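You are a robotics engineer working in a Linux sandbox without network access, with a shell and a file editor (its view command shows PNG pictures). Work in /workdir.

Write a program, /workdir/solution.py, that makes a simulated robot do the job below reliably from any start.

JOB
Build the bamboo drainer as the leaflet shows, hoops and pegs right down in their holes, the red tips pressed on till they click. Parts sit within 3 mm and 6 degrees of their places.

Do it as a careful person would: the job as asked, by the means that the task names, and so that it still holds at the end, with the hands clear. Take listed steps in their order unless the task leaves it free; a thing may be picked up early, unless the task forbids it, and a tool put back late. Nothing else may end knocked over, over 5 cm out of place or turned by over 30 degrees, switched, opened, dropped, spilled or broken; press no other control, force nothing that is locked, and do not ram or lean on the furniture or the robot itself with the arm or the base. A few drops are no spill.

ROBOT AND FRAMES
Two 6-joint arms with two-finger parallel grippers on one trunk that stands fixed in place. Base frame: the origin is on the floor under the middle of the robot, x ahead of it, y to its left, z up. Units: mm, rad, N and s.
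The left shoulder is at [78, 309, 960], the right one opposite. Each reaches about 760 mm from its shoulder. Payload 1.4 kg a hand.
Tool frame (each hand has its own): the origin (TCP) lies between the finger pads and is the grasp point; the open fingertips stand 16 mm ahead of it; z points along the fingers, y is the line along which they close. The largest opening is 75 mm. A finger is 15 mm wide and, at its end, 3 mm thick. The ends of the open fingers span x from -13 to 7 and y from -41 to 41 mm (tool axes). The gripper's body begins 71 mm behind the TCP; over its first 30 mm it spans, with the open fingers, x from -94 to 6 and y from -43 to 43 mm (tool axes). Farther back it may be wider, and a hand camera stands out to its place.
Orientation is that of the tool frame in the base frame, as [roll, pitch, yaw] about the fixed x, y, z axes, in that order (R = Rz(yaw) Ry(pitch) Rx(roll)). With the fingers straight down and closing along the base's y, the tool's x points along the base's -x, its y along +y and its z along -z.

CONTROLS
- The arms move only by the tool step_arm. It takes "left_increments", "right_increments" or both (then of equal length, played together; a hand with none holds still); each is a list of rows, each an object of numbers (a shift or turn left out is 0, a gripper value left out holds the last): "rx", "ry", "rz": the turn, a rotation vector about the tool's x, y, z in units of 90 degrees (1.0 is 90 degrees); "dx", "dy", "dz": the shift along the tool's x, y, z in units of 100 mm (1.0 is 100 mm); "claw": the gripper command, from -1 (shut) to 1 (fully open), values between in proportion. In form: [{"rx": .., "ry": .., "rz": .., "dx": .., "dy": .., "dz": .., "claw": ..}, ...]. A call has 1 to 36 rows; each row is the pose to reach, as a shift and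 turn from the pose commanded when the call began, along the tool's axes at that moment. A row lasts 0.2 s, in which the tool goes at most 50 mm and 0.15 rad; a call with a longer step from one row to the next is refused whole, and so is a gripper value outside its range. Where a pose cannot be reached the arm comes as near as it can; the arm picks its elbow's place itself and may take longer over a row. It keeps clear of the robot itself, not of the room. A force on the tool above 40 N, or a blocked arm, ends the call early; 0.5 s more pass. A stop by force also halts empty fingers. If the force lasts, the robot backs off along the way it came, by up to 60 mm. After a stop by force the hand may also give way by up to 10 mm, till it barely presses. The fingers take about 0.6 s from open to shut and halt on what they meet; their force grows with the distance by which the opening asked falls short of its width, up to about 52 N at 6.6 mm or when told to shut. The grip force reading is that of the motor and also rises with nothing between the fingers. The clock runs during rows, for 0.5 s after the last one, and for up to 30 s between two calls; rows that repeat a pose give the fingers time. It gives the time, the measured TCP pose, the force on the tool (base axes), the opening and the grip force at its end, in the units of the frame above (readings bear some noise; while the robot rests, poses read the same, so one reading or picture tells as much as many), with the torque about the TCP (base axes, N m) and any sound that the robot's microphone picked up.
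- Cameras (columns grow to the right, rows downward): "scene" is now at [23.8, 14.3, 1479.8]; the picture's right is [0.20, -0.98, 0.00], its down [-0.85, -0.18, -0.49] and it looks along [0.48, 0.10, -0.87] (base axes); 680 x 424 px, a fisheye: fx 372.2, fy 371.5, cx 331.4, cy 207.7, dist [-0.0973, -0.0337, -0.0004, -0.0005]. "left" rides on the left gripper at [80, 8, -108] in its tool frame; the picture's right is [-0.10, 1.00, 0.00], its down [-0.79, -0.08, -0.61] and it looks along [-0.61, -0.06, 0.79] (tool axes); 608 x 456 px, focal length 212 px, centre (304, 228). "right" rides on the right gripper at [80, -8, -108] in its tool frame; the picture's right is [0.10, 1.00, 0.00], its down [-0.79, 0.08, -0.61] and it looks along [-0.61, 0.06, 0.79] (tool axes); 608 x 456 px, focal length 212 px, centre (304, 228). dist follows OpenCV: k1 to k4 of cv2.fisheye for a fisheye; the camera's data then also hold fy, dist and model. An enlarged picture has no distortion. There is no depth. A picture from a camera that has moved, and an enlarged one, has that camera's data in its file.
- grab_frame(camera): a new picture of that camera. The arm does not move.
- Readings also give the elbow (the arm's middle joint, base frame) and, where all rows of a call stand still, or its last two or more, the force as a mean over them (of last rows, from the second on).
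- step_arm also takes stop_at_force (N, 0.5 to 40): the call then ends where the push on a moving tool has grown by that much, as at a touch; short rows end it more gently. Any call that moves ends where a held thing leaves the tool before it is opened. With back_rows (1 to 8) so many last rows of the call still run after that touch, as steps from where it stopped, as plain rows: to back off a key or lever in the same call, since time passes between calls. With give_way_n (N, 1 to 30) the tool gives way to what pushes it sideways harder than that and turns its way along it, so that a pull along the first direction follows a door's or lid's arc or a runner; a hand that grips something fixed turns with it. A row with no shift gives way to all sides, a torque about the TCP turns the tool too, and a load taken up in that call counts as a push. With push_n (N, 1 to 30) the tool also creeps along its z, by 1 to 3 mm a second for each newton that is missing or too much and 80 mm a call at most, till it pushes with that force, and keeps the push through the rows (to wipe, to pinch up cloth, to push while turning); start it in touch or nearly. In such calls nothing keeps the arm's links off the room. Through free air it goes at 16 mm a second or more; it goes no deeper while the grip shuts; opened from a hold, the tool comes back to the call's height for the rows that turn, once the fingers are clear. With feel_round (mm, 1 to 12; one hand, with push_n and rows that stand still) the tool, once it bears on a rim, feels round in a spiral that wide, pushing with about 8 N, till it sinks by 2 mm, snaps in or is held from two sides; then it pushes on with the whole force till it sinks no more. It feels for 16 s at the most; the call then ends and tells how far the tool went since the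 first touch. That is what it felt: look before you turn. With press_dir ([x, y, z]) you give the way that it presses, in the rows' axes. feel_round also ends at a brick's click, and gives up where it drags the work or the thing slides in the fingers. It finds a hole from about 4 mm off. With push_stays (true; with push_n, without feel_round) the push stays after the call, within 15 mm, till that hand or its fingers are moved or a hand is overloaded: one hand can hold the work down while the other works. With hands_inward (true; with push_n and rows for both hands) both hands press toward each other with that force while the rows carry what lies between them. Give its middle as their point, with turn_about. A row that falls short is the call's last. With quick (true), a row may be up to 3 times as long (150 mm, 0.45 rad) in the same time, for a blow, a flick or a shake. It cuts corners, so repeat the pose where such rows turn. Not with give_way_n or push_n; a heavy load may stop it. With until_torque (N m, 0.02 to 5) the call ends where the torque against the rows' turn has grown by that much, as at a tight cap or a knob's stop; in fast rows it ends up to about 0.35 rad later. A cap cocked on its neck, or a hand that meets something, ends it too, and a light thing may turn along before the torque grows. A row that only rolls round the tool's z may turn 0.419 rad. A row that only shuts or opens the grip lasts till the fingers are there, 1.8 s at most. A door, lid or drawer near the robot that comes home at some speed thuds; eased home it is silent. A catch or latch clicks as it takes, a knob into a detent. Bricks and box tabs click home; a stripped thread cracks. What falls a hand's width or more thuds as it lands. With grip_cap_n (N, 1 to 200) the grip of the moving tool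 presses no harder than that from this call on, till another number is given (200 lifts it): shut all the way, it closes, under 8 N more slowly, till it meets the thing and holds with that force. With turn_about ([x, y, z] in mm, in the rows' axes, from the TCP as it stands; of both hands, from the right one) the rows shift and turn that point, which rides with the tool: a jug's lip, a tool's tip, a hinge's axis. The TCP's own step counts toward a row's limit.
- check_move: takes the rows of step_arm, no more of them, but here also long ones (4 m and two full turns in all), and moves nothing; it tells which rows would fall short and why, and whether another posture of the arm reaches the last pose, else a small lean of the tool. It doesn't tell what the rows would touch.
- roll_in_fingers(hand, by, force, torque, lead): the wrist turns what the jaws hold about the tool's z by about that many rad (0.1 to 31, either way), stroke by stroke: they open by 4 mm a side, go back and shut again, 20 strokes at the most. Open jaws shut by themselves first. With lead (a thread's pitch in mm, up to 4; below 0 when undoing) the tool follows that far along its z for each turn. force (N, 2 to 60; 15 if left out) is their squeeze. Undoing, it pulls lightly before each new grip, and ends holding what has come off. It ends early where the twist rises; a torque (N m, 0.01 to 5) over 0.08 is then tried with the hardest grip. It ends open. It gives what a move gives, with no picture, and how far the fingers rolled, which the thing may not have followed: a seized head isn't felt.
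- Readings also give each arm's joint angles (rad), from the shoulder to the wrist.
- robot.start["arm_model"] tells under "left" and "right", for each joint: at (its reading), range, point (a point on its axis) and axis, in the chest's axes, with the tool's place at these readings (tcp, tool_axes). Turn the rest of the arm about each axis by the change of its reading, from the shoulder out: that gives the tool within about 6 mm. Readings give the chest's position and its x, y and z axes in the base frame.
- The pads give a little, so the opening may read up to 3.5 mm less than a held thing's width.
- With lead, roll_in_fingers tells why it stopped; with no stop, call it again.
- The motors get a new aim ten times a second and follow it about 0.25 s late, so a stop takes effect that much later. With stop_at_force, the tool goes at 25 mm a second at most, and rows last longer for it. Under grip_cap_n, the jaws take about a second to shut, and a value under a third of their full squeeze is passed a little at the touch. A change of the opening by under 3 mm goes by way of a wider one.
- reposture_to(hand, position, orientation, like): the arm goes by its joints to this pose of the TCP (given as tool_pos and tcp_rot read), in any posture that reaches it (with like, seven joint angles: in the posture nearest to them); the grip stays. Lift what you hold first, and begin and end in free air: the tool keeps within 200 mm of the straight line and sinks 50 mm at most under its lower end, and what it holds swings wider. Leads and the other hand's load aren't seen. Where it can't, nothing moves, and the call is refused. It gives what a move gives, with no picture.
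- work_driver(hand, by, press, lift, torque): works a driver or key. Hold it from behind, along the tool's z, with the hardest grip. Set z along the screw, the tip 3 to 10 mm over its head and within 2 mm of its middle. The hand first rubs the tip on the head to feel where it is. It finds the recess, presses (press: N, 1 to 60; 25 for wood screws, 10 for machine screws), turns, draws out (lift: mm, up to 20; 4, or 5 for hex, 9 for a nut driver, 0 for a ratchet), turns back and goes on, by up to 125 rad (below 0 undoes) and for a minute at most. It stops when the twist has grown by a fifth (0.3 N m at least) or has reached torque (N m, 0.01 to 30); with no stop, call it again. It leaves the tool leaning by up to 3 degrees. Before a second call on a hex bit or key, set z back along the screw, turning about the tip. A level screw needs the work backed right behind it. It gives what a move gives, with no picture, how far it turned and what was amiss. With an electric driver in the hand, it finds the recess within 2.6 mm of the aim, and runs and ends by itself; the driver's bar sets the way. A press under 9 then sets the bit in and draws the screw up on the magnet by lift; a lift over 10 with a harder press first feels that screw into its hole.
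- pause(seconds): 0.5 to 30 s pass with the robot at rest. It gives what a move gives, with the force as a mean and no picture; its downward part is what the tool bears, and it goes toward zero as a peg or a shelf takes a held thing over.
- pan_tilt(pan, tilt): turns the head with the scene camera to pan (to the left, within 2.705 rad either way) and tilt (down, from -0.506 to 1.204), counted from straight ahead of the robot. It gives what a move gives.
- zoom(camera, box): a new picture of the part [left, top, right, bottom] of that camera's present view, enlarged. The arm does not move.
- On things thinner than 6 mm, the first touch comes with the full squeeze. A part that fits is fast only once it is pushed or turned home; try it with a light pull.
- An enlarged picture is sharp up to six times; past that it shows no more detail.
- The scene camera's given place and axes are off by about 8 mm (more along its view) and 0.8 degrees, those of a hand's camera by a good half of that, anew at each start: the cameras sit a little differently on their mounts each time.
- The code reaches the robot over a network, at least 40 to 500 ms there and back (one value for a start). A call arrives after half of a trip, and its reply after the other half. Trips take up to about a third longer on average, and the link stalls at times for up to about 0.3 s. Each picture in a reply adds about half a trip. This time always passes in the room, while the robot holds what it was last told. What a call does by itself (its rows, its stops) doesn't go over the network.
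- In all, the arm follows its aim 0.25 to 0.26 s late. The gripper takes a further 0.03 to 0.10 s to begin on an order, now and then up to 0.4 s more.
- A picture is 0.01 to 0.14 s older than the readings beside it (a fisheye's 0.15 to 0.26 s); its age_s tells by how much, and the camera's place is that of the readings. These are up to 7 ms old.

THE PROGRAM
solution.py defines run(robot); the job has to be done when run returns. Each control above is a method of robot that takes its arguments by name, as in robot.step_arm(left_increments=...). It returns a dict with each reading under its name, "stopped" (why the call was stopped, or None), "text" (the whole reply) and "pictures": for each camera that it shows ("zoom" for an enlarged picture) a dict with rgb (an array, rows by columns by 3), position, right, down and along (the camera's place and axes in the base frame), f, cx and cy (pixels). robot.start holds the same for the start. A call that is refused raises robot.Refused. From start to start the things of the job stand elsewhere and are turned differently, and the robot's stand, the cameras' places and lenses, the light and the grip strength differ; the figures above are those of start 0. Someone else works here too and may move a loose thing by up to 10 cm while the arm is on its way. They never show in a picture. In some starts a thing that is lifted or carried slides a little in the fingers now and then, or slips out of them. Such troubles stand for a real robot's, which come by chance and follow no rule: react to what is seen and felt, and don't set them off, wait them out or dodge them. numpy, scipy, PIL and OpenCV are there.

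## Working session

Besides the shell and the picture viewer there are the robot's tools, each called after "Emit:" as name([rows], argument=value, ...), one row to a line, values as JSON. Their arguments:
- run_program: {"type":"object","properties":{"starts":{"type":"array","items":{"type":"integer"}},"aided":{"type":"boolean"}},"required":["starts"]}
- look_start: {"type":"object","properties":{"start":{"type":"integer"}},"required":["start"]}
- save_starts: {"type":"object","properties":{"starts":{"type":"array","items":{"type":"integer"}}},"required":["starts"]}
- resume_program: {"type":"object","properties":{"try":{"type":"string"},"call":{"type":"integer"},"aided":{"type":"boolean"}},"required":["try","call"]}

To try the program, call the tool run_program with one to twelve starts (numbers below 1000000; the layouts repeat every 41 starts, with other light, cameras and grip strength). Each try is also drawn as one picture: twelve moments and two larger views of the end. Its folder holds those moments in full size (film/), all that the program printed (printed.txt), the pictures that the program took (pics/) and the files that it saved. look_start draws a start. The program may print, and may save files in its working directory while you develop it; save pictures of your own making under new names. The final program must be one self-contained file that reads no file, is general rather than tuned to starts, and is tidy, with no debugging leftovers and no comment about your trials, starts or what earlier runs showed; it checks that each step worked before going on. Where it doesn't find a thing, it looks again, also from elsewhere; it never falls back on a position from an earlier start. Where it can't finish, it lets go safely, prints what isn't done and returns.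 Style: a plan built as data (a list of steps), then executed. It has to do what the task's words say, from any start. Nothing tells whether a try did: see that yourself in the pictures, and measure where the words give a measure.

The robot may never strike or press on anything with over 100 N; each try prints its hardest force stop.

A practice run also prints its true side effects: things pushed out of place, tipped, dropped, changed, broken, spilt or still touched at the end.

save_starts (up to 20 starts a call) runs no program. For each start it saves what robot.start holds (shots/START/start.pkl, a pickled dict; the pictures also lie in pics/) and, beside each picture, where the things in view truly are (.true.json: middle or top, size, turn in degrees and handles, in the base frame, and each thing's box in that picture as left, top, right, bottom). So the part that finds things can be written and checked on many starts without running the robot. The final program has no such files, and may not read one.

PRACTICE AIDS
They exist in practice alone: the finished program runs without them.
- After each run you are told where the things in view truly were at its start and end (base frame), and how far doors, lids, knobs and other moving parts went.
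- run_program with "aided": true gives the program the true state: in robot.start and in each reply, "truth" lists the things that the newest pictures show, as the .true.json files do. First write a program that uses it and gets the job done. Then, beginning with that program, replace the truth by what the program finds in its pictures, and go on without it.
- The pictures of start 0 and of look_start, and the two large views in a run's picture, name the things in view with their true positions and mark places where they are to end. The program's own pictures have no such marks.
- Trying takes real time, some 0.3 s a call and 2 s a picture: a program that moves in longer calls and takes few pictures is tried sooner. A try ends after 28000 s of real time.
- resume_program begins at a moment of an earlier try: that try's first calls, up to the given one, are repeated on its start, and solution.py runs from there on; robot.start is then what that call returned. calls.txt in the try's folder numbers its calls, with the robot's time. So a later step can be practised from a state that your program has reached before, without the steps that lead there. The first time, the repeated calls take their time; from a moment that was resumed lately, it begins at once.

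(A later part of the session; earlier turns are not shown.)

```bash
cd /workdir; cat dev/arm.py dev/skills.py
```

```text
# ---------------------------------------------------------------- one arm

# Per joint: about how far (rad) it lags its aim through friction, and how stiff it is (N mm / rad).
FRICTION = np.radians([0.13, 0.7, 0.3, 0.27, 0.27, 0.22])
STIFFNESS = np.array([80e3, 80e3, 80e3, 10e3, 10e3, 10e3])
# The usual errors of the told kinematics: joint zeros, joint gains, the root's pose and the camera's.
ERROR_SIZES = np.r_[[0.035] * 6, [0.01] * 6, 8.0, 8.0, 8.0, 0.006, 0.006, 0.02, [3.0] * 3, [0.01] * 3]
FIX_NOISE = np.array([0.8, 0.8, 0.8, 0.003, 0.003, 0.003])
HAND_PICTURE = (608, 456)


def read_pose(reply, side):
    return frame(Rotation.from_euler('xyz', reply[side + '_tcp_rot']).as_matrix(), reply[side + '_tool_pos'])


class Model:
    """Where an arm's camera and fingers truly are at the joint angles that it reads."""

    def __init__(self, start, side):
        self.told = Chain(start['arm_model'][side], np.array(start['chest position']))
        self.root = self.told.root
        self.told_mount = inv(read_pose(start, side)) @ told_pose(start['pictures'][side])
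        self.mount = self.told_mount
        self.shell = PALM + [camera_housing(self.mount)]
        self.fixes = []
        self.assume(np.zeros(len(ERROR_SIZES)))

    def assume(self, errors):
        self.errors = errors
        self.zeros, self.gains, root, mount = np.split(errors * ERROR_SIZES, 4)
        self.footing = nudged(frame(None, self.root), root) @ frame(None, -self.root)
        self.wrist_mount = nudged(self.mount, mount)

    def camera(self, q):
        return self.footing @ self.told.forward(q * (1 + self.gains) + self.zeros) @ self.wrist_mount

    def forward(self, q):
        return self.camera(q) @ inv(self.mount)

    def inverse(self, T):
        true = self.told.inverse(inv(self.footing) @ T @ self.mount @ inv(self.wrist_mount))
        return (true - self.zeros) / (1 + self.gains)

    def margin(self, q):
        return np.minimum(self.told.margin(q), self.told.margin(q * (1 + self.gains) + self.zeros) + 0.03)

    def jacobian(self, q, point):
        """How the tool's point moves and turns with each joint."""
        T = self.forward(q + np.vstack([np.zeros(6), 1e-4 * np.eye(6)])) @ frame(None, point)
        return np.array([gap(T[0], moved) for moved in T[1:]]).T / 1e-4

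    def learn(self, q, camera):
        """Takes in that the camera was seen to be at this pose at these angles."""
        self.fixes.append((q, camera))
        angles = np.array([fix[0] for fix in self.fixes])

        def misfit(errors):
            self.assume(errors)
            misses = [gap(T, fix[1]) / FIX_NOISE for T, fix in zip(self.camera(angles), self.fixes)]
            return np.r_[np.ravel(misses), errors]

        self.assume(least_squares(misfit, self.errors, loss='soft_l1', f_scale=2.0).x)


class Arm:
    """Moves one arm by its joints' aims, making up for their friction and softness."""

    def __init__(self, robot, side):
        self.robot, self.side, self.model = robot, side, Model(robot.start, side)
        self.sounds = []
        self.read(robot.start)
        self.aim, self.heading = self.q, np.zeros(6)
        self.rest = np.array([0.8 if side == 'left' else -0.8, -0.25, -0.15, -0.2, 0.0, 0.0])

    def read(self, reply):
        self.reply, self.opening = reply, reply[self.side + '_opening']
        self.q = self.model.told.inverse(read_pose(reply, self.side))
        self.sounds += [str(reply['heard'])] if reply.get('heard') else []

    @property
    def tool(self):
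        return self.model.forward(self.q)

    def drive(self, aims, opening=None, **options):
        """Sends the motors to these aims, one a row."""
        told = self.model.told
        aims = np.clip(aims, told.low + 0.003, told.high - 0.003)
        for first in range(0, len(aims), 36):
            some, rows = aims[first:first + 36], []
            for D in inv(told.forward(self.aim)) @ told.forward(some):
                step = np.r_[D[:3, 3] / 100, rotvec(D[:3, :3]) / (np.pi / 2)]
                rows.append(dict(zip(('dx', 'dy', 'dz', 'rx', 'ry', 'rz'), step.tolist())))
                if opening is not None:
                    rows[-1]['claw'] = float(2 * opening / FULL_OPENING - 1)
            try:
                self.read(self.robot.step_arm(**{self.side + '_increments': rows}, **options))
            except self.robot.Refused as refusal:
                raise Trouble(f'a move of the {self.side} arm was refused: {refusal}') from refusal
            self.aim = some[-1]
            if self.reply['stopped']:
                self.aim, self.heading = self.q, np.zeros(6)
                raise Trouble(self.reply['stopped'].split(';')[0])

    def paced(self, way, pace):
        """Joint angles along the way, easing in and out, at most pace (mm) apart at the tool."""
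        way = np.vstack([a + np.outer(np.arange(6) / 6, b - a) for a, b in zip(way, way[1:])] + [way[-1]])
        T = self.model.told.forward(way)
        steps = np.array([gap(a, b) for a, b in zip(T, T[1:])])
        done = np.r_[0, np.cumsum(np.maximum(np.linalg.norm(steps[:, :3], axis=1),
                                             np.linalg.norm(steps[:, 3:], axis=1) * 350) + 1e-9)]
        t = np.linspace(0, 1, 2 + int(1.5 * done[-1] / pace))[1:]
        return np.array([np.interp(t * t * (3 - 2 * t) * done[-1], done, angles) for angles in way.T]).T

    def follow(self, way, pace=30.0, opening=None, boost=0.0):
        """Goes through these joint angles."""
        sag = self.aim - self.q - self.heading * FRICTION
        last, aims = self.q, []
        for q in self.paced(np.vstack([self.q, way]), pace):
            self.heading = np.clip(self.heading + (q - last) / 3e-4, -1, 1)
            aims.append(q + sag + self.heading * FRICTION * (1 + boost))
            last = q
        self.drive(self.paced(np.array([self.aim, aims[0]]), 40.0)[:-1].tolist() + aims + aims[-1:], opening)

    def reach(self, poses):
        q = self.model.inverse(poses)
        if self.model.margin(q).min() < 0:
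            raise Trouble(f'the {self.side} arm does not reach that far')
        return q

    def go(self, poses, pace=20.0):
        """Takes the tool through these poses."""
        if len(poses):
            self.follow(self.reach(poses), pace)

    def settle(self, goal, point, tolerance, tries=5):
        """Creeps till the tool's point is where goal has it, by the wrist and elbow where they can do it."""
        asked, before = np.zeros(6), self.q
        for _ in range(tries):
            miss = gap(self.tool @ frame(None, point), goal @ frame(None, point)) / tolerance
            if np.abs(miss).max() < 1:
                return True
            J = self.model.jacobian(self.q, point) / tolerance[:, None]
            for joints in ([3, 4, 5], [2, 3, 4, 5], [1, 2, 3, 4, 5], [0, 2, 3, 4, 5], [0, 1, 2, 3, 4, 5]):
                part, change = J[:, joints], np.zeros(6)
                change[joints] = np.linalg.solve(part.T @ part + 400 * np.eye(len(joints)), part.T @ miss)
                if np.abs(miss - J @ change).max() < 0.7:
                    break
            change[np.abs(J * change).max(0) < 0.15] = 0
            stuck = (asked * change > 0) & ((self.q - before) * asked < 0.35 * asked ** 2)
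            asked, before = change, self.q
            self.follow(self.q + 0.8 * change, 8.0, boost=0.25 * stuck)
        return False

    def wriggle(self, goal, point, radius):
        """Goes to the goal while the tool's point makes small level circles, which let a part slip off an edge."""
        t = np.linspace(0, 1, 25)[1:, None]
        circles = radius * np.sqrt(np.abs(np.sin(np.pi * t))) * np.c_[np.cos(6 * np.pi * t), np.sin(6 * np.pi * t), 0 * t]
        way = self.q + t * (self.reach(goal) - self.q)
        way[:, 2:5] += circles @ np.linalg.pinv(self.model.jacobian(self.q, point)[:3, 2:5], 0.1).T
        self.follow(way, 3.0)

    def bear(self, q, lag, point, force):
        """Aims at these angles and so far beyond that the tool's point presses down with that force."""
        aim = q + lag - force * self.model.jacobian(q, point)[2] / STIFFNESS
        self.drive(self.paced(np.array([self.aim, aim]), 12.0))

    def travel(self, goal, ceiling, load=(), opening=None):
        """Goes to these joint angles, keeping the hand and its load above the ceiling on the way."""
        way = self.q + np.outer(np.linspace(0, 1, 13)[1:], goal - self.q)
        solids = self.model.shell + fingers(FULL_OPENING) + list(load)
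        for _ in range(25):
            way[:-1, 1] -= 0.02 * (lowest(solids, self.model.forward(way[:-1])) < ceiling)
        self.follow(way, 36.0, opening)

    def rise(self, ceiling, load=()):
        """Goes straight up till the hand and its load are above the ceiling."""
        rise = ceiling - lowest(self.model.shell + fingers(self.opening) + list(load), self.tool)
        if rise > 0:
            way = column(self.model, self.tool, self.tool[:3, 3], rise + 5.0)
            self.go(way[:max(1, np.argmin(np.r_[self.model.margin(self.model.inverse(way)) >= 0, False]))], 12.0)

    def park(self, ceiling, load=()):
        self.rise(ceiling, load)
        self.travel(self.rest, ceiling, load)

    def set_opening(self, opening, **options):
        self.drive([self.aim] * 4, opening, **options)

    def view(self, points, margin):
        """An enlarged picture of the points from the hand's camera."""
        seen = around(carry(inv(self.model.camera(self.q)), points), margin)
        pixels = seen[:, :2] / np.maximum(seen[:, 2:], 20.0) / HAND_VIEW * HAND_PICTURE / 2 + np.divide(HAND_PICTURE, 2)
        picture = enlarged(self.robot, self.side, pixels, HAND_PICTURE, HAND_PICTURE)
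        self.q = self.model.told.inverse(told_pose(picture) @ inv(self.model.told_mount))
        return View(picture, self.model.camera(self.q))

    def body(self):
        """The fingers, as they hide or shade things before the hand's camera."""
        return Body(fingers(self.opening - np.clip(self.opening - 8.0, -0.8, 4.0), self.opening + 1.0), self.tool)


# ---------------------------------------------------------------- handling a part

HOVER, FIRST_DIP = 7.0, 7.0    # how far over its mouth a part is aimed, and how far it is first let down into it
LAST_STRETCH = 7.0             # only this near its seat is a part pushed hard
ASIDES = (0, 0, 1.5, -1.5, 1.2j, -1.2j, 3.0, -3.0)    # along the line of sight and across it
LEAST_SUPPORT = 0.5
SEATED = 1.5                   # how high a part may stand and count as right down


class Track:
    """The pose of some solids as the hand's camera makes it out, and the nudges that are still likely."""

    def __init__(self, solids, T, spread, pivot, swell=0.08):
        self.solids, self.T, self.spread, self.pivot, self.swell = solids, T, spread, pivot, swell

    def fit(self, view, others, drift, carrier=np.eye(4)):
        return align(view, Body(self.solids, carrier @ self.T), others, joined(self.spread, drift), self.pivot,
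                     swell=self.swell)

    def accept(self, fit, carrier=np.eye(4)):
        self.T, self.spread = inv(carrier) @ fit.T, fit.spread


class Handler:
    """Takes one part with one arm, at the site where it stands and by the tool's pose grasp, and fits it."""

    def __init__(self, arm, bench, part, site, grasp):
        self.arm, self.bench, self.part, self.kind = arm, bench, part, part.kind
        self.origin, self.grasp, self.held = site, grasp, None
        self.niches = [(part.pose, part.holder)] if part.holder else []
        arm.sounds = []

    # -- looking

    def watch(self, thing, spot):
        """Begins to follow a thing with the hand's camera; spot, in its frame, is the point that matters."""
        self.thing, self.included, self.looked_from = thing, [thing] + thing.contents, self.arm.tool
        self.anchor, self.track = thing.T, Track(thing.whole(), thing.T, doubt((4, 4, 2), (0.5, 0.5, 1.5)), spot)

    def narrow_to(self, host=None):
        """Goes on with just what the part goes into: the host, or else the base's ring and empty holes."""
        if host:
            spot = carry(inv(host.T) @ self.anchor, self.track.pivot)
            self.track = Track(host.kind.solids, self.as_seen(host.T), doubt((1.5, 1.5, 1.0), (0.7, 0.7, 0.1)), spot)
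            self.thing, self.anchor = host, host.T
        else:
            feet = np.vstack([[0, 0, 0]] + [carry(part.pose, part.kind.feet) for part in self.thing.contents])
            self.track.solids = [RING] + [mouth for mouth in MOUTHS
                                          if np.linalg.norm((feet - mouth.middle)[:, :2], axis=1).min() > 5]
        self.included = [self.thing]

    def as_seen(self, T):
        """A pose of the bench, where the hand's camera has it."""
        return self.track.T @ inv(self.anchor) @ T

    def surroundings(self, but=()):
        return [body.at(self.as_seen(body.T)) for body in self.bench.bodies(but)] + [self.arm.body()]

    def carried(self):
        return [Body(self.kind.solids, self.arm.tool @ self.held.T)] if self.held else []

    def look(self, reach, needed=True):
        """Takes a picture of the held part and so far round the spot, and brings both up to date."""
        points = [carry(self.track.T, around([self.track.pivot], reach))]
        view = self.arm.view(np.vstack(points + [body.balls()[:, :3] for body in self.carried()]), 10.0)
        if self.held:
            self.look_at_held(view)
        moved = np.linalg.norm(gap(self.looked_from, self.arm.tool) * [1, 1, 1, 200, 200, 200])
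        drift = doubt(0.6 + min(0.02 * moved, 1.5), 0.1 + min(0.002 * moved, 0.3))
        fit = self.track.fit(view, self.surroundings(self.included) + self.carried(), drift)
        if fit.support >= LEAST_SUPPORT:
            self.track.accept(fit)
            self.looked_from = self.arm.tool
        elif needed or fit.count >= 60:
            raise Trouble(f'the hand does not see the {self.thing.kind.name} where it was')
        return view

    def look_at_held(self, view=None):
        """Brings the held part's pose up to date.  That it has slid is believed of a close picture only."""
        close = view or self.arm.view(self.carried()[0].balls()[:, :3], 14.0)
        tool, axes = self.arm.tool, np.kron(np.eye(2), self.held.T[:3, :3].T)
        fit, slid = (self.held.fit(close, self.surroundings(), axes @ drift, tool)
                     for drift in (doubt((0.2, 0.1, 0.2), (0.1, 0.2, 0.1)), doubt((4, 0.5, 4), (1.5, 6, 2))))
        if slid.support > fit.support + 0.06 or fit.support < LEAST_SUPPORT:
            if view:
                return self.look_at_held()
            fit = slid
        if fit.support < LEAST_SUPPORT:
            raise Trouble(f'the hand does not see the {self.kind.name} between its fingers')
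        self.held.accept(fit, tool)

    def seen_in_place(self, view, seat):
        """The part's pose on the bench, taking it that its lower end is in line with its seat; or None."""
        fit = align(view, Body(self.kind.solids, self.as_seen(seat)), self.surroundings([self.part]),
                    doubt((0.3, 0.3, 3.0), (1.5, 1.5, 2.0)), self.kind.travel / 2 * UP, swell=0.3)
        return self.anchor @ inv(self.track.T) @ fit.T if fit.support >= LEAST_SUPPORT else None

    # -- taking

    def grips_it(self):
        return -4.0 < self.arm.opening - self.kind.width < 2.0

    def take(self):
        arm, kind, part, site, tool = self.arm, self.kind, self.part, self.origin, self.grasp
        whole, grip_point = part.holder or part, kind.in_fingers * UP
        way = site.empty_way(tool)
        arm.travel(arm.model.inverse(way[-1]), site.ceiling - 5, opening=opening_for(kind))
        self.watch(whole, carry(inv(whole.T) @ part.T, kind.height / 2 * UP))
        reach = kind.height / 2 + (50 if part.holder else 15)
        self.look(reach, needed=False)
        rise = way[-1, 2, 3] - way[3, 2, 3]
        for height in (rise / 2, 0.0) if rise > 60 else (0.0,):
            way = site.empty_way(self.as_seen(tool))[:2:-1]
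            arm.go(way[(way[:, 2, 3] > way[-1, 2, 3] + height - 1) & (way[:, 2, 3] < arm.tool[2, 3] + 6)])
            self.look(reach)
        arm.settle(backed(self.as_seen(tool)), grip_point, np.array([2.0, 2.0, 2.5, 0.03, 0.03, 0.03]))
        arm.go(site.empty_way(self.as_seen(tool))[2::-1], 10.0)
        arm.settle(self.as_seen(tool), grip_point, np.array([1.2, 1.2, 1.5, 0.02, 0.02, 0.02]))
        arm.set_opening(0.0, grip_cap_n=kind.squeeze)
        if not self.grips_it():
            raise Trouble(f'the fingers closed to {arm.opening:.0f} mm on the {kind.name}')
        held, meant = inv(arm.tool) @ self.as_seen(part.T), inv(tool) @ part.T
        pivot, axes = carry(inv(meant), grip_point), np.kron(np.eye(2), meant[:3, :3].T)
        self.held = Track(kind.solids, shifted(meant, (carry(held, pivot) - grip_point) * [1, 0, 1]),
                          axes @ doubt((1.5, 0.8, 1.5), (1.0, 1.5, 1.0)), pivot, swell=0.3)
        way, self.taken_from = site.loaded_way(self.as_seen(tool)), self.as_seen(part.T)
        self.bench.lift(part)
        arm.go(way[1:4], 6.0)
        arm.go(way[3:])
        self.look_at_held()

    # -- fitting

    def fit_in(self, step):
        arm, kind, base = self.arm, self.kind, self.bench.base
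        site = self.bench.seat(arm, step)
        tool = cheapest_placing(site, inv(self.held.T))
        if tool is None:
            raise Trouble(f'the {kind.name} cannot be brought to its place as it is held')
        seat = tool @ self.held.T
        arm.travel(arm.model.inverse(site.loaded_way(tool)[-1]), site.ceiling - 5, self.load())
        self.watch(base, carry(inv(base.T), seat[:3, 3] + kind.travel * UP))
        self.look(90.0, needed=False)
        for height in kind.travel + np.array([45.0, 18.0]):
            way = site.loaded_way(self.goal(seat, 0.0))[::-1]
            rise, now = (way @ self.held.T)[:, 2, 3] - self.as_seen(seat)[2, 3], self.offset(seat)[2]
            if now > height + 12:
                arm.go(way[(rise > height - 6) & (rise < now + 6)])
                self.look(70.0)
        self.narrow_to(*self.bench.parts_at(step, step.host))
        self.niches.append((inv(base.T) @ seat, base))
        arm.sounds = []
        for aside in ASIDES:
            if self.enter(seat, aside) and any(self.press(seat, least) and self.is_home(seat)
                                               for least in sorted(set(kind.push))):
                return self.let_go(seat)
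            rise = np.linspace(0, kind.travel + HOVER + 3 - self.offset(seat)[2], 6)[1:]
            arm.go(shifted(arm.tool, np.outer(rise, UP)), 6.0)
        raise Trouble(f'the {kind.name} does not go into its place')

    def load(self):
        return placed(self.kind.solids, self.held.T) if self.held else []

    def goal(self, seat, height):
        """The tool's pose at which the held part is so far over its seat."""
        return shifted(self.as_seen(seat), np.multiply.outer(height, UP)) @ inv(self.held.T)

    def offset(self, seat):
        """The nudge from the seat to the held part."""
        return gap(self.as_seen(seat), self.arm.tool @ self.held.T)

    def enter(self, seat, aside):
        """Aims the part's lower end at the mouth of its place, or so far aside, and tries whether it goes in."""
        arm, kind = self.arm, self.kind
        tolerance = np.array([0.8, 0.8, 2.0, 0.015, 0.015, 0.01 if len(kind.feet) > 1 else 0.04])
        for _ in range(4):
            arm.settle(self.goal(seat, kind.travel + HOVER), self.held.T[:3, 3], tolerance)
            self.look(30.0, needed=False)
            if (np.abs(self.offset(seat) / tolerance)[[0, 1, 3, 4, 5]] < 2.5).all():
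                break
        sight = (seat - arm.model.camera(arm.q))[:2, 3] @ [1, 1j]
        aside = aside * sight / abs(sight)
        seat = shifted(seat, [aside.real, aside.imag, 0.0])
        arm.settle(self.goal(seat, kind.travel + 3.0), self.held.T[:3, 3], tolerance, 4)
        self.free_lag = arm.aim - arm.q - arm.heading * FRICTION
        arm.wriggle(self.goal(seat, kind.travel - FIRST_DIP), self.held.T[:3, 3], 1.0)
        if self.clicked() or self.offset(seat)[2] < kind.travel - 2.5:
            return True
        self.ease_off(seat)
        return False

    def clicked(self):
        at_seat = self.kind is TIP and self.niches
        return bool(at_seat) and any('snap' in sound or 'click' in sound for sound in self.arm.sounds)

    def press(self, seat, least):
        """Lets the part down, pushing harder where it sticks, and eases off again; whether it got down."""
        arm, point, most = self.arm, self.held.T[:3, 3], self.kind.push[1]
        lag, force, left = arm.aim - arm.q, 0.0, self.offset(seat)[2]
        for _ in range(40):
            try:
                arm.bear(arm.reach(self.goal(seat, left - max(3.0, left / 3))), lag, point, force)
            except Trouble:
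                if not self.grips_it():
                    raise
                break
            before, left = left, self.offset(seat)[2]
            if self.clicked() or left < -ASTRAY or np.linalg.norm(self.offset(seat)[:2]) > ASTRAY:
                break
            lag = lag + 0.4 * (arm.reach(self.goal(seat, left)) - arm.q)
            if before - left < 1.0:
                if force >= (least if left < 1.0 else most if left < LAST_STRETCH else 3.0):
                    break
                force += 3.0
        self.ease_off(seat)
        return self.clicked() if self.kind is TIP else left < LAST_STRETCH

    def ease_off(self, seat):
        arm = self.arm
        lag = self.free_lag + arm.heading * FRICTION / 2
        arm.bear(arm.reach(self.goal(seat, self.offset(seat)[2])), lag, self.held.T[:3, 3], 0.0)

    def is_home(self, seat):
        self.arm.settle(self.goal(seat, self.offset(seat)[2] - 1.0), self.kind.in_fingers * UP,
                        np.array([1.0, 1.0, 3.0, 0.03, 0.03, 0.03]), 3)
        if self.kind is TIP:
            return True
        found = self.seen_in_place(self.look(30.0, needed=False), seat)
        return found is not None and found[2, 3] < seat[2, 3] + SEATED

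    def let_go(self, seat):
        """Leaves the part in its seat and makes sure that it stays there; of a tip, its click has told that."""
        arm, base, middle = self.arm, self.bench.base, carry(seat, self.kind.height / 2 * UP)
        self.release(inv(base.T) @ seat, base)
        if self.part.is_fitted:
            return
        self.track.pivot = carry(inv(self.anchor), middle)
        found = self.seen_in_place(self.look(self.kind.height / 2 + 15, needed=False), seat)
        if found is None:
            arm.rise(middle[2] + self.kind.height / 2 + HEADROOM)
            self.watch(base, carry(inv(base.T), middle))
            found = self.seen_in_place(self.look(90.0, needed=False), seat)
        if found is None:
            self.bench.lose(self.part, middle, self.niches)
            raise Trouble(f'the {self.kind.name} is not seen in its place')
        self.part.put(inv(base.T) @ found, base)
        if found[2, 3] > seat[2, 3] + SEATED + 1.0:
            raise Trouble(f'the {self.kind.name} has not stayed right down')
        self.part.is_fitted = True

    # -- leaving off

    def release(self, pose, holder):
        self.arm.set_opening(opening_for(self.kind))
        self.held = self.bench.lifted = None
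        self.part.put(pose, holder)
        self.part.is_fitted = self.clicked()
        self.arm.go(backed(self.arm.tool, np.linspace(10.0, BACK_OFF, 3)), 10.0)

    def put_back(self):
        """Sets the part down where it was taken."""
        arm, site, point = self.arm, self.origin, self.held.T[:3, 3]
        tool = self.taken_from @ inv(self.held.T)
        way, over = site.loaded_way(tool)[::-1], shifted(tool, (site.depth + 3.0) * UP)
        arm.travel(arm.reach(way[0]), self.bench.ceiling(), self.load())
        arm.go(way[way[:, 2, 3] > over[2, 3] + HOVER])
        arm.settle(over, point, np.array([0.8, 0.8, 2.0, 0.015, 0.015, 0.01]))
        arm.wriggle(shifted(tool, -UP), point, 1.0)
        self.release(None, None)
        self.bench.lose(self.part, site.T[:3, 3], self.niches)

    def retreat(self):
        """Takes the hand up and out of the scene camera's way, with the part if it still has it."""
        arm = self.arm
        if self.held and self.clicked():
            self.release(*self.niches[-1])
        if self.held and not self.grips_it():
            self.held = None
            self.bench.lose(self.part, arm.tool[:3, 3], self.niches)
        if not self.held and arm.opening < self.kind.width + FINGER_ROOM:
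            arm.set_opening(opening_for(self.kind))
            if lowest(fingers(arm.opening), arm.tool) < self.bench.ceiling() - HEADROOM:
                arm.go(backed(arm.tool, [BACK_OFF]), 10.0)
        arm.park(self.bench.ceiling(), self.load())

    def leave_off(self):
        self.retreat()
        if self.held:
            self.put_back()
            self.retreat()
```

```bash
cd /workdir; cat dev/head.py dev/core.py dev/parts.py dev/hand.py dev/planner.py dev/job.py
```

```text
from collections import namedtuple
from copy import copy
from dataclasses import dataclass

import cv2
import numpy as np
from scipy.optimize import least_squares
from scipy.spatial import ConvexHull
from scipy.spatial.transform import Rotation

UP = np.array([0.0, 0.0, 1.0])


# ---------------------------------------------------------------- geometry

def unit(v):
    v = np.asarray(v, float)
    return v / np.maximum(np.linalg.norm(v, axis=-1, keepdims=True), 1e-12)


def rot(vector):
    return Rotation.from_rotvec(np.reshape(vector, (-1, 3))).as_matrix().reshape(np.shape(vector) + (3,))


def rotvec(R):
    return Rotation.from_matrix(R).as_rotvec()


def rot_about(axis, angle):
    return rot(np.multiply.outer(angle, np.eye(3)['xyz'.index(axis)]))


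def frame(R=None, p=(0.0, 0.0, 0.0)):
    R = np.eye(3) if R is None else np.asarray(R)
    p = np.asarray(p, float)
    T = np.zeros(np.broadcast_shapes(R.shape[:-2], p.shape[:-1]) + (4, 4))
    T[..., :3, :3], T[..., :3, 3], T[..., 3, 3] = R, p, 1.0
    return T


def upright(p, yaw=0.0):
    return frame(rot_about('z', yaw), p)


def inv(T):
    Rt = np.swapaxes(T[..., :3, :3], -1, -2)
    return frame(Rt, -(Rt @ T[..., :3, 3:])[..., 0])


def carry(T, points):
    """Points given in the frame T, in the frame that T is given in."""
    points = np.asarray(points, float)
    shift = T[..., None, :3, 3] if points.ndim > 1 else T[..., :3, 3]
    return points @ np.swapaxes(T[..., :3, :3], -1, -2) + shift


def shifted(T, d):
    return frame(T[..., :3, :3], T[..., :3, 3] + d)


def nudged(T, x):
    """T shifted by x[:3] and turned about its origin by x[3:], in the outer axes."""
    x = np.asarray(x, float)
    return frame(rot(x[..., 3:]) @ T[..., :3, :3], T[..., :3, 3] + x[..., :3])


def gap(A, B):
    """The nudge that takes A to B."""
    return np.r_[B[:3, 3] - A[:3, 3], rotvec(B[:3, :3] @ A[:3, :3].T)]


def yaw_of(T):
    return np.arctan2(T[1, 0], T[0, 0])


def wrap(angle, period=2 * np.pi):
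    return (angle + period / 2) % period - period / 2


# ---------------------------------------------------------------- kinematics

SHOULDER_OUT, UPPER_ARM, FOREARM, WRIST_LINK = 20.0, 264.0, (245.0, 60.0), 74.0
WRIST_TO_TCP = np.array([44.0, 0.0, 166.3])
FINGERS_DOWN = np.diag([-1.0, 1.0, -1.0])
LEAST_BEND = 0.15


class Chain:
    """One arm's kinematics.  Angles: swing, shoulder, elbow, wrist pitch, wrist yaw, roll,
    all zero with the upper arm upright and the fingers straight down."""

    def __init__(self, model, chest):
        keep = [0, 1, 3, 4, 5, 6]
        side = np.sign(model['axis'][0][2])
        self.root = np.array([*model['point'][0][:2], 0.0]) + chest
        sign = np.array([side, 1, 1, 1, -side, side])
        zero = np.array([0, 0, 1, 1, 1, 0]) * np.pi / 2
        ends = (np.array(model['range'])[keep] - zero[:, None]) * sign[:, None]
        self.low, self.high = ends.min(1), ends.max(1)
        self.low[2] = LEAST_BEND - np.arctan2(*FOREARM)

    def links(self, q):
        """The frames after each joint, and the tool's."""
        q = np.asarray(q, float)
        offsets = (self.root, (SHOULDER_OUT, 0, 0), (0, 0, UPPER_ARM), (FOREARM[0], 0, FOREARM[1]),
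                   (0, 0, -WRIST_LINK), (0, 0, 0))
        signs = (1, 1, 1, 1, 1, -1)
        frames, T = [], np.eye(4)
        for i, axis in enumerate('zyyyxz'):
            T = T @ frame(rot_about(axis, signs[i] * q[..., i]), offsets[i])
            frames.append(T)
        return frames + [T @ frame(FINGERS_DOWN, FINGERS_DOWN @ WRIST_TO_TCP)]

    def forward(self, q):
        return self.links(q)[-1]

    def inverse(self, T):
        """Joint angles for tool poses; the elbow is NaN where the arm is too short."""
        R = T[..., :3, :3]
        wrist = T[..., :3, 3] - R @ WRIST_TO_TCP - self.root
        swing = np.arctan2(wrist[..., 1], wrist[..., 0])
        M = rot_about('z', -swing) @ R @ FINGERS_DOWN
        pitch = np.arctan2(M[..., 0, 2], M[..., 2, 2])
        yaw = -np.arcsin(np.clip(M[..., 1, 2], -1, 1))
        roll = -np.arctan2(M[..., 1, 0], M[..., 1, 1])
        out = np.hypot(wrist[..., 0], wrist[..., 1]) + WRIST_LINK * np.sin(pitch) - SHOULDER_OUT
        rise = wrist[..., 2] + WRIST_LINK * np.cos(pitch)
        fore = np.hypot(*FOREARM)
        cosine = (out ** 2 + rise ** 2 - UPPER_ARM ** 2 - fore ** 2) / (2 * UPPER_ARM * fore)
        bend = np.where(np.abs(cosine) < 1, np.arccos(np.clip(cosine, -1, 1)), np.nan)
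        shoulder = np.arctan2(out, rise) - np.arctan2(fore * np.sin(bend), UPPER_ARM + fore * np.cos(bend))
        elbow = bend - np.arctan2(*FOREARM)
        return np.stack([swing, shoulder, elbow, pitch - shoulder - elbow, yaw, roll], -1)

    def margin(self, q):
        """How far the angles are from the joints' ends (rad); negative when out of reach."""
        spare = np.minimum(q - self.low, self.high - q).min(-1)
        stretch = 4 * (np.cos(LEAST_BEND / 2) - np.cos((q[..., 2] + np.arctan2(*FOREARM)) / 2))
        return np.nan_to_num(np.minimum(spare, stretch), nan=-1.0)


def aimed(p, heading, lean, roll=0.0):
    """A tool pose whose fingers lean from straight down toward heading, rolled about that line."""
    return frame(rot_about('z', heading) @ rot_about('x', roll) @ rot_about('y', np.pi - lean), p)


# ---------------------------------------------------------------- the drainer's parts

@dataclass(eq=False)
class Kind:
    """A kind of thing.  A part's frame lies in the middle of its lower end, a board's in that of its top face."""
    name: str
    solids: list
    tint: str                # its colour, and
    probes: list             # points at which that shows from above
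    turns: int               # in how many ways it can be turned and still be the same
    height: float = 0.0
    width: float = 0.0       # between the fingers
    grips: tuple = ()        # heights at which it can be held
    in_fingers: float = 3.0  # how far ahead of the TCP it is held
    squeeze: float = 200.0   # N
    travel: float = 0.0      # how deep it goes into its place
    push: tuple = (0, 6)     # the least and the most with which it is pressed home (N)
    feet: tuple = ((0, 0, 0),)
    slots: tuple = ()        # the parts that come in it: kind, x, y, z


def upright_rod(bottom, top, radius, x=0.0, y=0.0, **more):
    return Rod([x, y, bottom], [x, y, top], radius, **more)


ROUND = 36
BOARD_THICKNESS, PACKING_THICKNESS = 25.0, 20.0
NUB_LENGTH, TENON_LENGTH, LEG_LENGTH, CUP_FLOOR, HALF_SPAN = 8.0, 16.0, 18.0, 4.0, 45.0

# On the base, whose ring lies toward +x.
HOOP_ROWS = (-138.15, -106.15, -74.15, -42.15)
LONG_PEG_HOLES = ((4.65, 52.15), (71.65, 52.15))
SHORT_PEG_HOLES = ((4.65, -47.85), (71.65, -47.85))
RING_MIDDLE, RING_HEIGHT = (123.5, 2.2), 12.0
HOLES = np.array([(x, side * HALF_SPAN, 0.0) for x in HOOP_ROWS for side in (1, -1)]
                 + [(x, y, 0.0) for x, y in LONG_PEG_HOLES + SHORT_PEG_HOLES])
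BOARD = box((-163.5, 163.5), (-84.0, 84.0), (-BOARD_THICKNESS, 0.0))
RING = upright_rod(0.0, RING_HEIGHT, 33.4, *RING_MIDDLE, bore=30.1, rims='ab')
MOUTHS = [upright_rod(-0.01, 0.0, radius, x, y, rims='b') for (x, y, _), radius in zip(HOLES, [2.9] * 8 + [4.9] * 4)]


def hoop(name, height):
    bar, corner = height - 3.0, 14.0
    bend = np.linspace(0, np.pi / 2, 5)
    half = [(HALF_SPAN, 2.5)] + list(zip(HALF_SPAN - corner * (1 - np.cos(bend)), bar - corner * (1 - np.sin(bend))))
    line = [(0, y, z) for y, z in half] + [(0, -y, z) for y, z in half[::-1]]
    solids = [Rod(a, b, 2.95, rims='ab', bend=True) for a, b in zip(line, line[1:])]
    solids += [upright_rod(0.0, 2.5, 1.7, y=y, radius_b=2.95, rims='ab') for y in (HALF_SPAN, -HALF_SPAN)]
    return Kind(name, solids, 'grey', [(0, y, bar) for y in (-20, 20)], 2, height, width=6.0, grips=(bar,),
                in_fingers=0.0, travel=LEG_LENGTH, push=(6, 15), feet=((0, HALF_SPAN, 0), (0, -HALF_SPAN, 0)))


def peg(name, height):
    shoulder = height - NUB_LENGTH
    solids = [upright_rod(0.0, 2.5, 3.6, radius_b=4.9, rims='a'), upright_rod(2.5, TENON_LENGTH, 4.9, rims='a'),
              upright_rod(TENON_LENGTH, shoulder, 6.85, rims='ab'), upright_rod(shoulder, height - 2, 3.9),
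              upright_rod(height - 2, height, 3.9, radius_b=3.05, rims='b')]
    return Kind(name, solids, 'bamboo', [(0, 0, 35), (0, 0, shoulder - 12)], ROUND, height, width=14.0,
                grips=(shoulder - 14, shoulder - 30), travel=TENON_LENGTH, push=(6, 15))


TALL_HOOP, LOW_HOOP = hoop('tall hoop', 115.3), hoop('low hoop', 79.7)
LONG_PEG, SHORT_PEG = peg('long peg', 133.0), peg('short peg', 93.0)
CUP = Kind('cup', [upright_rod(0.0, 90.0, 29.0, bore=26.6, rims='ab'), upright_rod(0.0, CUP_FLOOR, 4.0)],
           'red', [(15, 0, 88), (-15, 0, 88), (0, 15, 88), (0, -15, 88)], ROUND, 90.0, width=58.0, grips=(78.0,),
           in_fingers=0.0, squeeze=20.0, travel=RING_HEIGHT)
DIVIDER = Kind('divider', [box((-25, 25), (-1.15, 1.15), (0, 80), 'all'), box((-1.15, 1.15), (-25, 25), (0, 80), 'all'),
                           upright_rod(80.0, 108.5, 6.9, rims='ab')],
               'grey', [(0, 0, z) for z in (60, 80, 100)], 4, 110.0, width=14.0, grips=(103.0,),
               in_fingers=5.0, travel=CUP.height - CUP_FLOOR)
TIP = Kind('red tip', [upright_rod(0.0, 1.25, 7.6), upright_rod(1.25, 16.3, 8.88, rims='a'),
                       upright_rod(16.3, 19.2, 8.88, radius_b=7.48, rims='b')],
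           'red', [(0, 0, 6), (3, 3, 16), (-3, -3, 16)], ROUND, 19.2, width=17.7, grips=(15.0,),
           in_fingers=7.0, travel=NUB_LENGTH, push=(15, 15))
BASE = Kind('base', [BOARD, RING] + MOUTHS, 'red',
            [(RING_MIDDLE[0] + x, RING_MIDDLE[1] + y, 10) for x, y in ((32, 0), (-32, 0), (0, 32), (0, -32))], 1)
PACKINGS = [
    Kind('hoop packing', [box((-94.5, 94.5), (-129.5, 129.5), (-PACKING_THICKNESS, 0.0))], 'grey', [], 1,
         slots=[(kind, x, -60, -17) for kind, x in zip((LOW_HOOP, TALL_HOOP) * 2, (-66, -22, 22, 66))]),
    Kind('peg packing', [box((-74.5, 74.5), (-129.5, 129.5), (-PACKING_THICKNESS, 0.0))], 'grey', [], 1,
         slots=[(kind, x, y, -16) for kind, y in ((LONG_PEG, 85), (SHORT_PEG, 20)) for x in (-35, 35)]),
]
LOOSE_PARTS = [CUP, DIVIDER, TIP, TIP, TIP, TIP]


# ---------------------------------------------------------------- the plan

# number: the leaflet's step; spot: where the part's lower end comes to lie, in the base's frame;
# host: the kind of part that it goes into or onto.
Step = namedtuple('Step', 'number kind spot host')
LEAFLET = (
    [Step(2, TALL_HOOP, (x, 0.0, -LEG_LENGTH), None) for x in HOOP_ROWS[:2]]
    + [Step(3, LOW_HOOP, (x, 0.0, -LEG_LENGTH), None) for x in HOOP_ROWS[2:]]
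    + [Step(4, CUP, (*RING_MIDDLE, 0.0), None), Step(5, DIVIDER, (*RING_MIDDLE, CUP_FLOOR), CUP)]
    + [Step(6, LONG_PEG, (x, y, -TENON_LENGTH), None) for x, y in LONG_PEG_HOLES]
    + [Step(7, SHORT_PEG, (x, y, -TENON_LENGTH), None) for x, y in SHORT_PEG_HOLES]
    + [Step(8, TIP, (x, y, kind.height - TENON_LENGTH - NUB_LENGTH), kind)
       for kind, holes in ((LONG_PEG, LONG_PEG_HOLES), (SHORT_PEG, SHORT_PEG_HOLES)) for x, y in holes])


# ---------------------------------------------------------------- the hand's shape (tool frame)

FULL_OPENING, FINGER_END = 75.0, 16.0
FINGER_SECTIONS = ((FINGER_END, -6.5, 3.0), (-10.0, -30.0, 6.0), (-71.0, -100.0, 24.0))  # z, back edge, thickness
FINGER_FRONT = 6.5
PALM = [box((-97, 6), (-43, 43), (-101, -71), None), Rod([-44, 0, -101], [-44, 0, -150], 31.0),
        box((-97, -60), (-20, 20), (-150, -101), None), Rod([-79, 0, -166], [-9, 0, -166], 34.0),
        Rod([-44, 0, -150], [-44, 0, -260], 42.0), box((-15, 80), (-14, 14), (-128, -114), None)]


def fingers(narrow, wide=None):
    """The room that the fingers take up between two openings."""
    wide = narrow if wide is None else wide
    return [Block([(x, side * y, z) for z, back, thickness in sections for x in (back, FINGER_FRONT)
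                   for y in (narrow / 2, wide / 2 + thickness)])
            for side in (-1, 1) for sections in (FINGER_SECTIONS[:2], FINGER_SECTIONS[1:])]


def camera_housing(mount):
    return Block(carry(mount, box((-13, 13), (-13, 13), (-26, 0)).corners))


# ---------------------------------------------------------------- choosing grasps

BACK_OFF = 30.0      # how far the open hand stands back along its fingers before and after a grasp
FINGER_ROOM = 9.0    # between each open finger and the part
HEADROOM = 18.0      # between what travels and the highest thing on the table
LEAST_MARGIN, LEAST_CLEARANCE, USUAL_ROOM_COST = 0.05, 2.5, 0.9
HAND_VIEW = np.array([304.0, 228.0]) / 212.0


def grips(kind):
    """The tool poses, in the part's frame, at which it can be held: by heading, then by manner."""
    is_hoop = len(kind.feet) > 1
    headings = np.radians([90, 270] if is_hoop else np.arange(0, 360, 10))
    rolls = np.radians(np.arange(-55, 56, 5) if is_hoop else [0])
    heading, lean, roll, height = np.meshgrid(headings, np.radians(np.arange(-10, 66, 5)), rolls, kind.grips,
                                              indexing='ij')
    poses = aimed(height[..., None] * UP, heading, lean, roll) @ frame(None, -kind.in_fingers * UP)
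    return poses.reshape(len(headings), -1, 4, 4)


def backed(T, distance=BACK_OFF):
    return T @ frame(None, -np.multiply.outer(distance, UP))


def opening_for(kind):
    return min(FULL_OPENING, kind.width + 2 * FINGER_ROOM)


def column(model, T, pivot, rise, step=12.0):
    """Tool poses from T straight up; where the arm needs it they lean back about the pivot."""
    heights = np.linspace(0, rise, 2 + int(rise / step))
    across = unit(np.cross(T[:3, 3] - model.root, UP))
    tilts = nudged(frame(None, pivot), np.outer(np.radians(np.arange(0, 31)), np.r_[0, 0, 0, across]))
    poses = shifted(tilts @ frame(None, -pivot) @ T, heights[:, None, None] * UP)
    good = model.margin(model.inverse(poses)) > LEAST_MARGIN
    least = np.maximum.accumulate(np.where(good.any(1), good.argmax(1), good.shape[1] - 1))
    return poses[np.arange(len(heights)), least]


class Site:
    """Where a part is taken or put: rates tool poses by reach, room and what the hand's camera sees."""

    def __init__(self, model, kind, T, depth, obstacles, floor):
        self.model, self.kind, self.T, self.depth, self.obstacles, self.floor = model, kind, T, depth, obstacles, floor
        self.balls = np.vstack([body.balls() for body in obstacles])
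        self.ceiling = max((self.balls[:, 2] + self.balls[:, 3]).max(), T[2, 3] + kind.height) + HEADROOM
        self.balls = self.balls[np.linalg.norm(self.balls[:, :2] - T[:2, 3], axis=1) < 300]
        self.mouths = carry(T, kind.feet) + depth * UP

    def loaded_way(self, tool):
        """Tool poses from the part's seat up to where it clears everything."""
        return column(self.model, tool, self.T[:3, 3], max(self.ceiling - self.T[2, 3], self.depth + 30.0) + 8.0)

    def empty_way(self, tool):
        """Tool poses from the grasp, back along the fingers and up to where the hand clears everything."""
        start = backed(tool)
        rise = max(self.ceiling - lowest(self.model.shell + fingers(FULL_OPENING), start), 20.0)
        return np.concatenate([backed(tool, np.array([0.0, 0.33, 0.67]) * BACK_OFF),
                               column(self.model, start, start[:3, 3], rise)])

    def rough_cost(self, tools):
        """A first rating of many poses; room_cost adds to it."""
        clear = shifted(tools, (self.depth + 12.0) * UP)
        margin = self.model.margin(self.model.inverse(np.stack([tools, clear, backed(tools)]))).min(0)
        cost = np.where(margin > LEAST_MARGIN, 0.1 / np.maximum(margin, LEAST_MARGIN), np.inf)
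        cost += (np.arccos(np.clip(-tools[..., 2, 2], -1, 1)) / 0.8) ** 2
        for rise, weight in ((0.0, 12.0), (25.0, 4.0)):
            seen = carry(inv(shifted(clear, rise * UP) @ self.model.mount), self.mouths)
            aside = (np.abs(seen[..., :2]) / np.maximum(seen[..., 2:], 1.0) / HAND_VIEW).max(-1)
            cost += weight * np.clip(aside - 0.75, 0, 0.5).mean(-1)
        return cost

    def room_cost(self, tool, is_place):
        kind, shell = self.kind, self.model.shell
        loaded, empty = self.loaded_way(tool), self.empty_way(tool)
        if self.model.margin(self.model.inverse(np.concatenate([loaded, empty]))).min() < LEAST_MARGIN:
            return np.inf
        shut, wide = fingers(kind.width), fingers(opening_for(kind))
        carried = loaded @ inv(tool) @ self.T
        room = min(clearance(shell + shut, loaded, self.balls).min(), clearance(shell + wide, empty, self.balls).min(),
                   clearance(fingers(kind.width, opening_for(kind)), tool[None], self.balls).min(),
                   clearance(shell, tool[None], Body(kind.solids, self.T).balls()).min(),
                   lowest(shell, tool) - self.floor - 5.0,
                   *clearance(kind.solids, carried[carried[:, 2, 3] > self.T[2, 3] + self.depth + 20.0], self.balls))
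        if room < LEAST_CLEARANCE or lowest(wide, tool) < self.floor + 1.5:
            return np.inf
        over = shifted(tool, (self.depth + 8.0) * UP) if is_place else backed(tool)
        eye = carry(over, self.model.mount[:3, 3])
        watched = np.vstack([self.mouths + rise * UP + [x, y, 0] for rise in (1, 12) for x, y in
                             ((0, 0), (5, 0), (-5, 0), (0, 5), (0, -5))])
        others = [body for body in self.obstacles if np.linalg.norm(body.T[:2, 3] - self.T[:2, 3]) > 10.0]
        unseen = hidden(others + [Body(shut if is_place else wide, over)], eye, watched).mean()
        return 12.0 / room + (6.0 if is_place else 1.5) * unseen - USUAL_ROOM_COST


def cheapest_grasp(kind, picks, place):
    """The best way from one of the sites picks to the site place: index of the site, both tool poses."""
    G = grips(kind)
    headings, manners = G.shape[:2]
    G = G.reshape(kind.turns, headings // kind.turns * manners, 4, 4)
    sites = [place] + picks
    tools = np.array([site.T @ G for site in sites])
    cost = np.array([site.rough_cost(poses) for site, poses in zip(sites, tools)])
    examined = np.zeros(cost.shape, bool)
    while True:
        total = cost[0].min(0) + cost[1:].min((0, 1))
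        manner = total.argmin()
        if not np.isfinite(total[manner]):
            return None
        site, turn = np.unravel_index(cost[1:, :, manner].argmin(), cost[1:].shape[:2])
        ends = [(0, cost[0, :, manner].argmin(), manner), (site + 1, turn, manner)]
        waiting = [end for end in ends if not examined[end]]
        if not waiting:
            return site, tools[ends[1]], tools[ends[0]], total[manner]
        cost[waiting[0]] += sites[waiting[0][0]].room_cost(tools[waiting[0]], waiting[0][0] == 0)
        examined[waiting[0]] = True


def cheapest_placing(place, grip):
    """The best tool pose at the site for a part that is already held so; None if there is none."""
    tools = place.T @ upright([0, 0, 0], 2 * np.pi * np.arange(place.kind.turns) / place.kind.turns) @ grip
    cost = [rough + place.room_cost(tool, True) if np.isfinite(rough) else rough
            for tool, rough in zip(tools, place.rough_cost(tools))]
    return tools[np.argmin(cost)] if np.isfinite(min(cost)) else None


# ---------------------------------------------------------------- the job

TRIES = 5
LOOKOUTS = ((380, 100), (580, 100), (580, 400), (380, 400))    # ahead of the chest and out to the arm's side
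CAMERA_DOWN = 0.66                                             # the lean at which a hand's camera looks straight down


def make_plan(base, arms):
    """The leaflet's steps in its order; within one, the place farthest from the arm comes first."""
    def far_first(step):
        root = arms[step.number > 5].model.root
        return step.number, -np.linalg.norm((carry(base, step.spot) - root)[:2])

    return sorted(LEAFLET, key=far_first)


def insist(action, *arguments):
    """Does something, anew as long as it goes wrong; the last trouble is passed on."""
    for _ in range(TRIES - 1):
        try:
            return action(*arguments)
        except Trouble as trouble:
            print(f'Once more: {trouble}.')
    return action(*arguments)


def look_around(bench, arms, part):
    """Looks from above, with the hands' cameras, for a part that the scene camera does not show."""
    ceiling = bench.ceiling()
    for arm in arms:
        for ahead, aside in LOOKOUTS:
            if part.pose is None:
                spot = bench.chest[:2] + (ahead, aside * np.sign(arm.rest[0]))
                heading = np.arctan2(*(spot - arm.model.root[:2])[::-1])
                arm.travel(arm.reach(aimed([*spot, ceiling + 80.0], heading, CAMERA_DOWN)), ceiling)
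                part.put(bench.search(part, [spot], 170.0, arm))
        arm.park(ceiling)


def choose(bench, arms, step):
    """A handler for the step: for the part that is in its place but not yet home, or else for the handiest."""
    spare = [part for part in bench.parts if part.kind is step.kind and part.holder is not bench.base]
    candidates = bench.parts_at(step, step.kind) or spare
    if all((part.holder or part).pose is None for part in candidates):
        look_around(bench, arms, candidates[0].holder or candidates[0])
    parts = [part for part in candidates if (part.holder or part).pose is not None]
    if not parts:
        raise Trouble(f'the {step.kind.name} is nowhere to be seen')
    for arm in sorted(arms, key=lambda arm: abs(arm.model.root[1] - parts[0].T[1, 3])):
        sites = [bench.stand(arm, part) for part in parts]
        found = cheapest_grasp(step.kind, sites, bench.seat(arm, step))
        if found:
            return Handler(arm, bench, parts[found[0]], sites[found[0]], found[1])
    raise Trouble(f'neither hand can bring the {step.kind.name} to its place')


def carry_out(bench, arms, step):
    """Takes a part and fits it.  However that goes, the hand ends empty and out of the way."""
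    if any(part.is_fitted for part in bench.parts_at(step, step.kind)):
        return
    bench.review()
    handler = choose(bench, arms, step)
    try:
        handler.take()
        handler.fit_in(step)
    except Trouble as trouble:
        insist(handler.retreat)
        if not handler.held:
            raise
        print(f'Once more: {trouble}.')
        bench.review()
        handler.fit_in(step)
    finally:
        insist(handler.leave_off)


def run(robot):
    to_do = list(LEAFLET)
    try:
        arms = [Arm(robot, side) for side in ('left', 'right')]
        for arm in arms:
            insist(arm.park, lowest(fingers(FULL_OPENING), arm.tool) - HEADROOM)
        bench = insist(Bench, robot)
        insist(bench.review)
        for arm in arms:
            insist(calibrate, arm, bench)
        for step in make_plan(bench.base.T, arms):
            insist(carry_out, bench, arms, step)
            to_do.remove(step)
        print('The drainer is built.')
    except (Trouble, robot.Refused) as trouble:
        print(f'Stopped: {trouble}.')
    for step in to_do:
        print(f'Not done: step {step.number}, a {step.kind.name}.')
```

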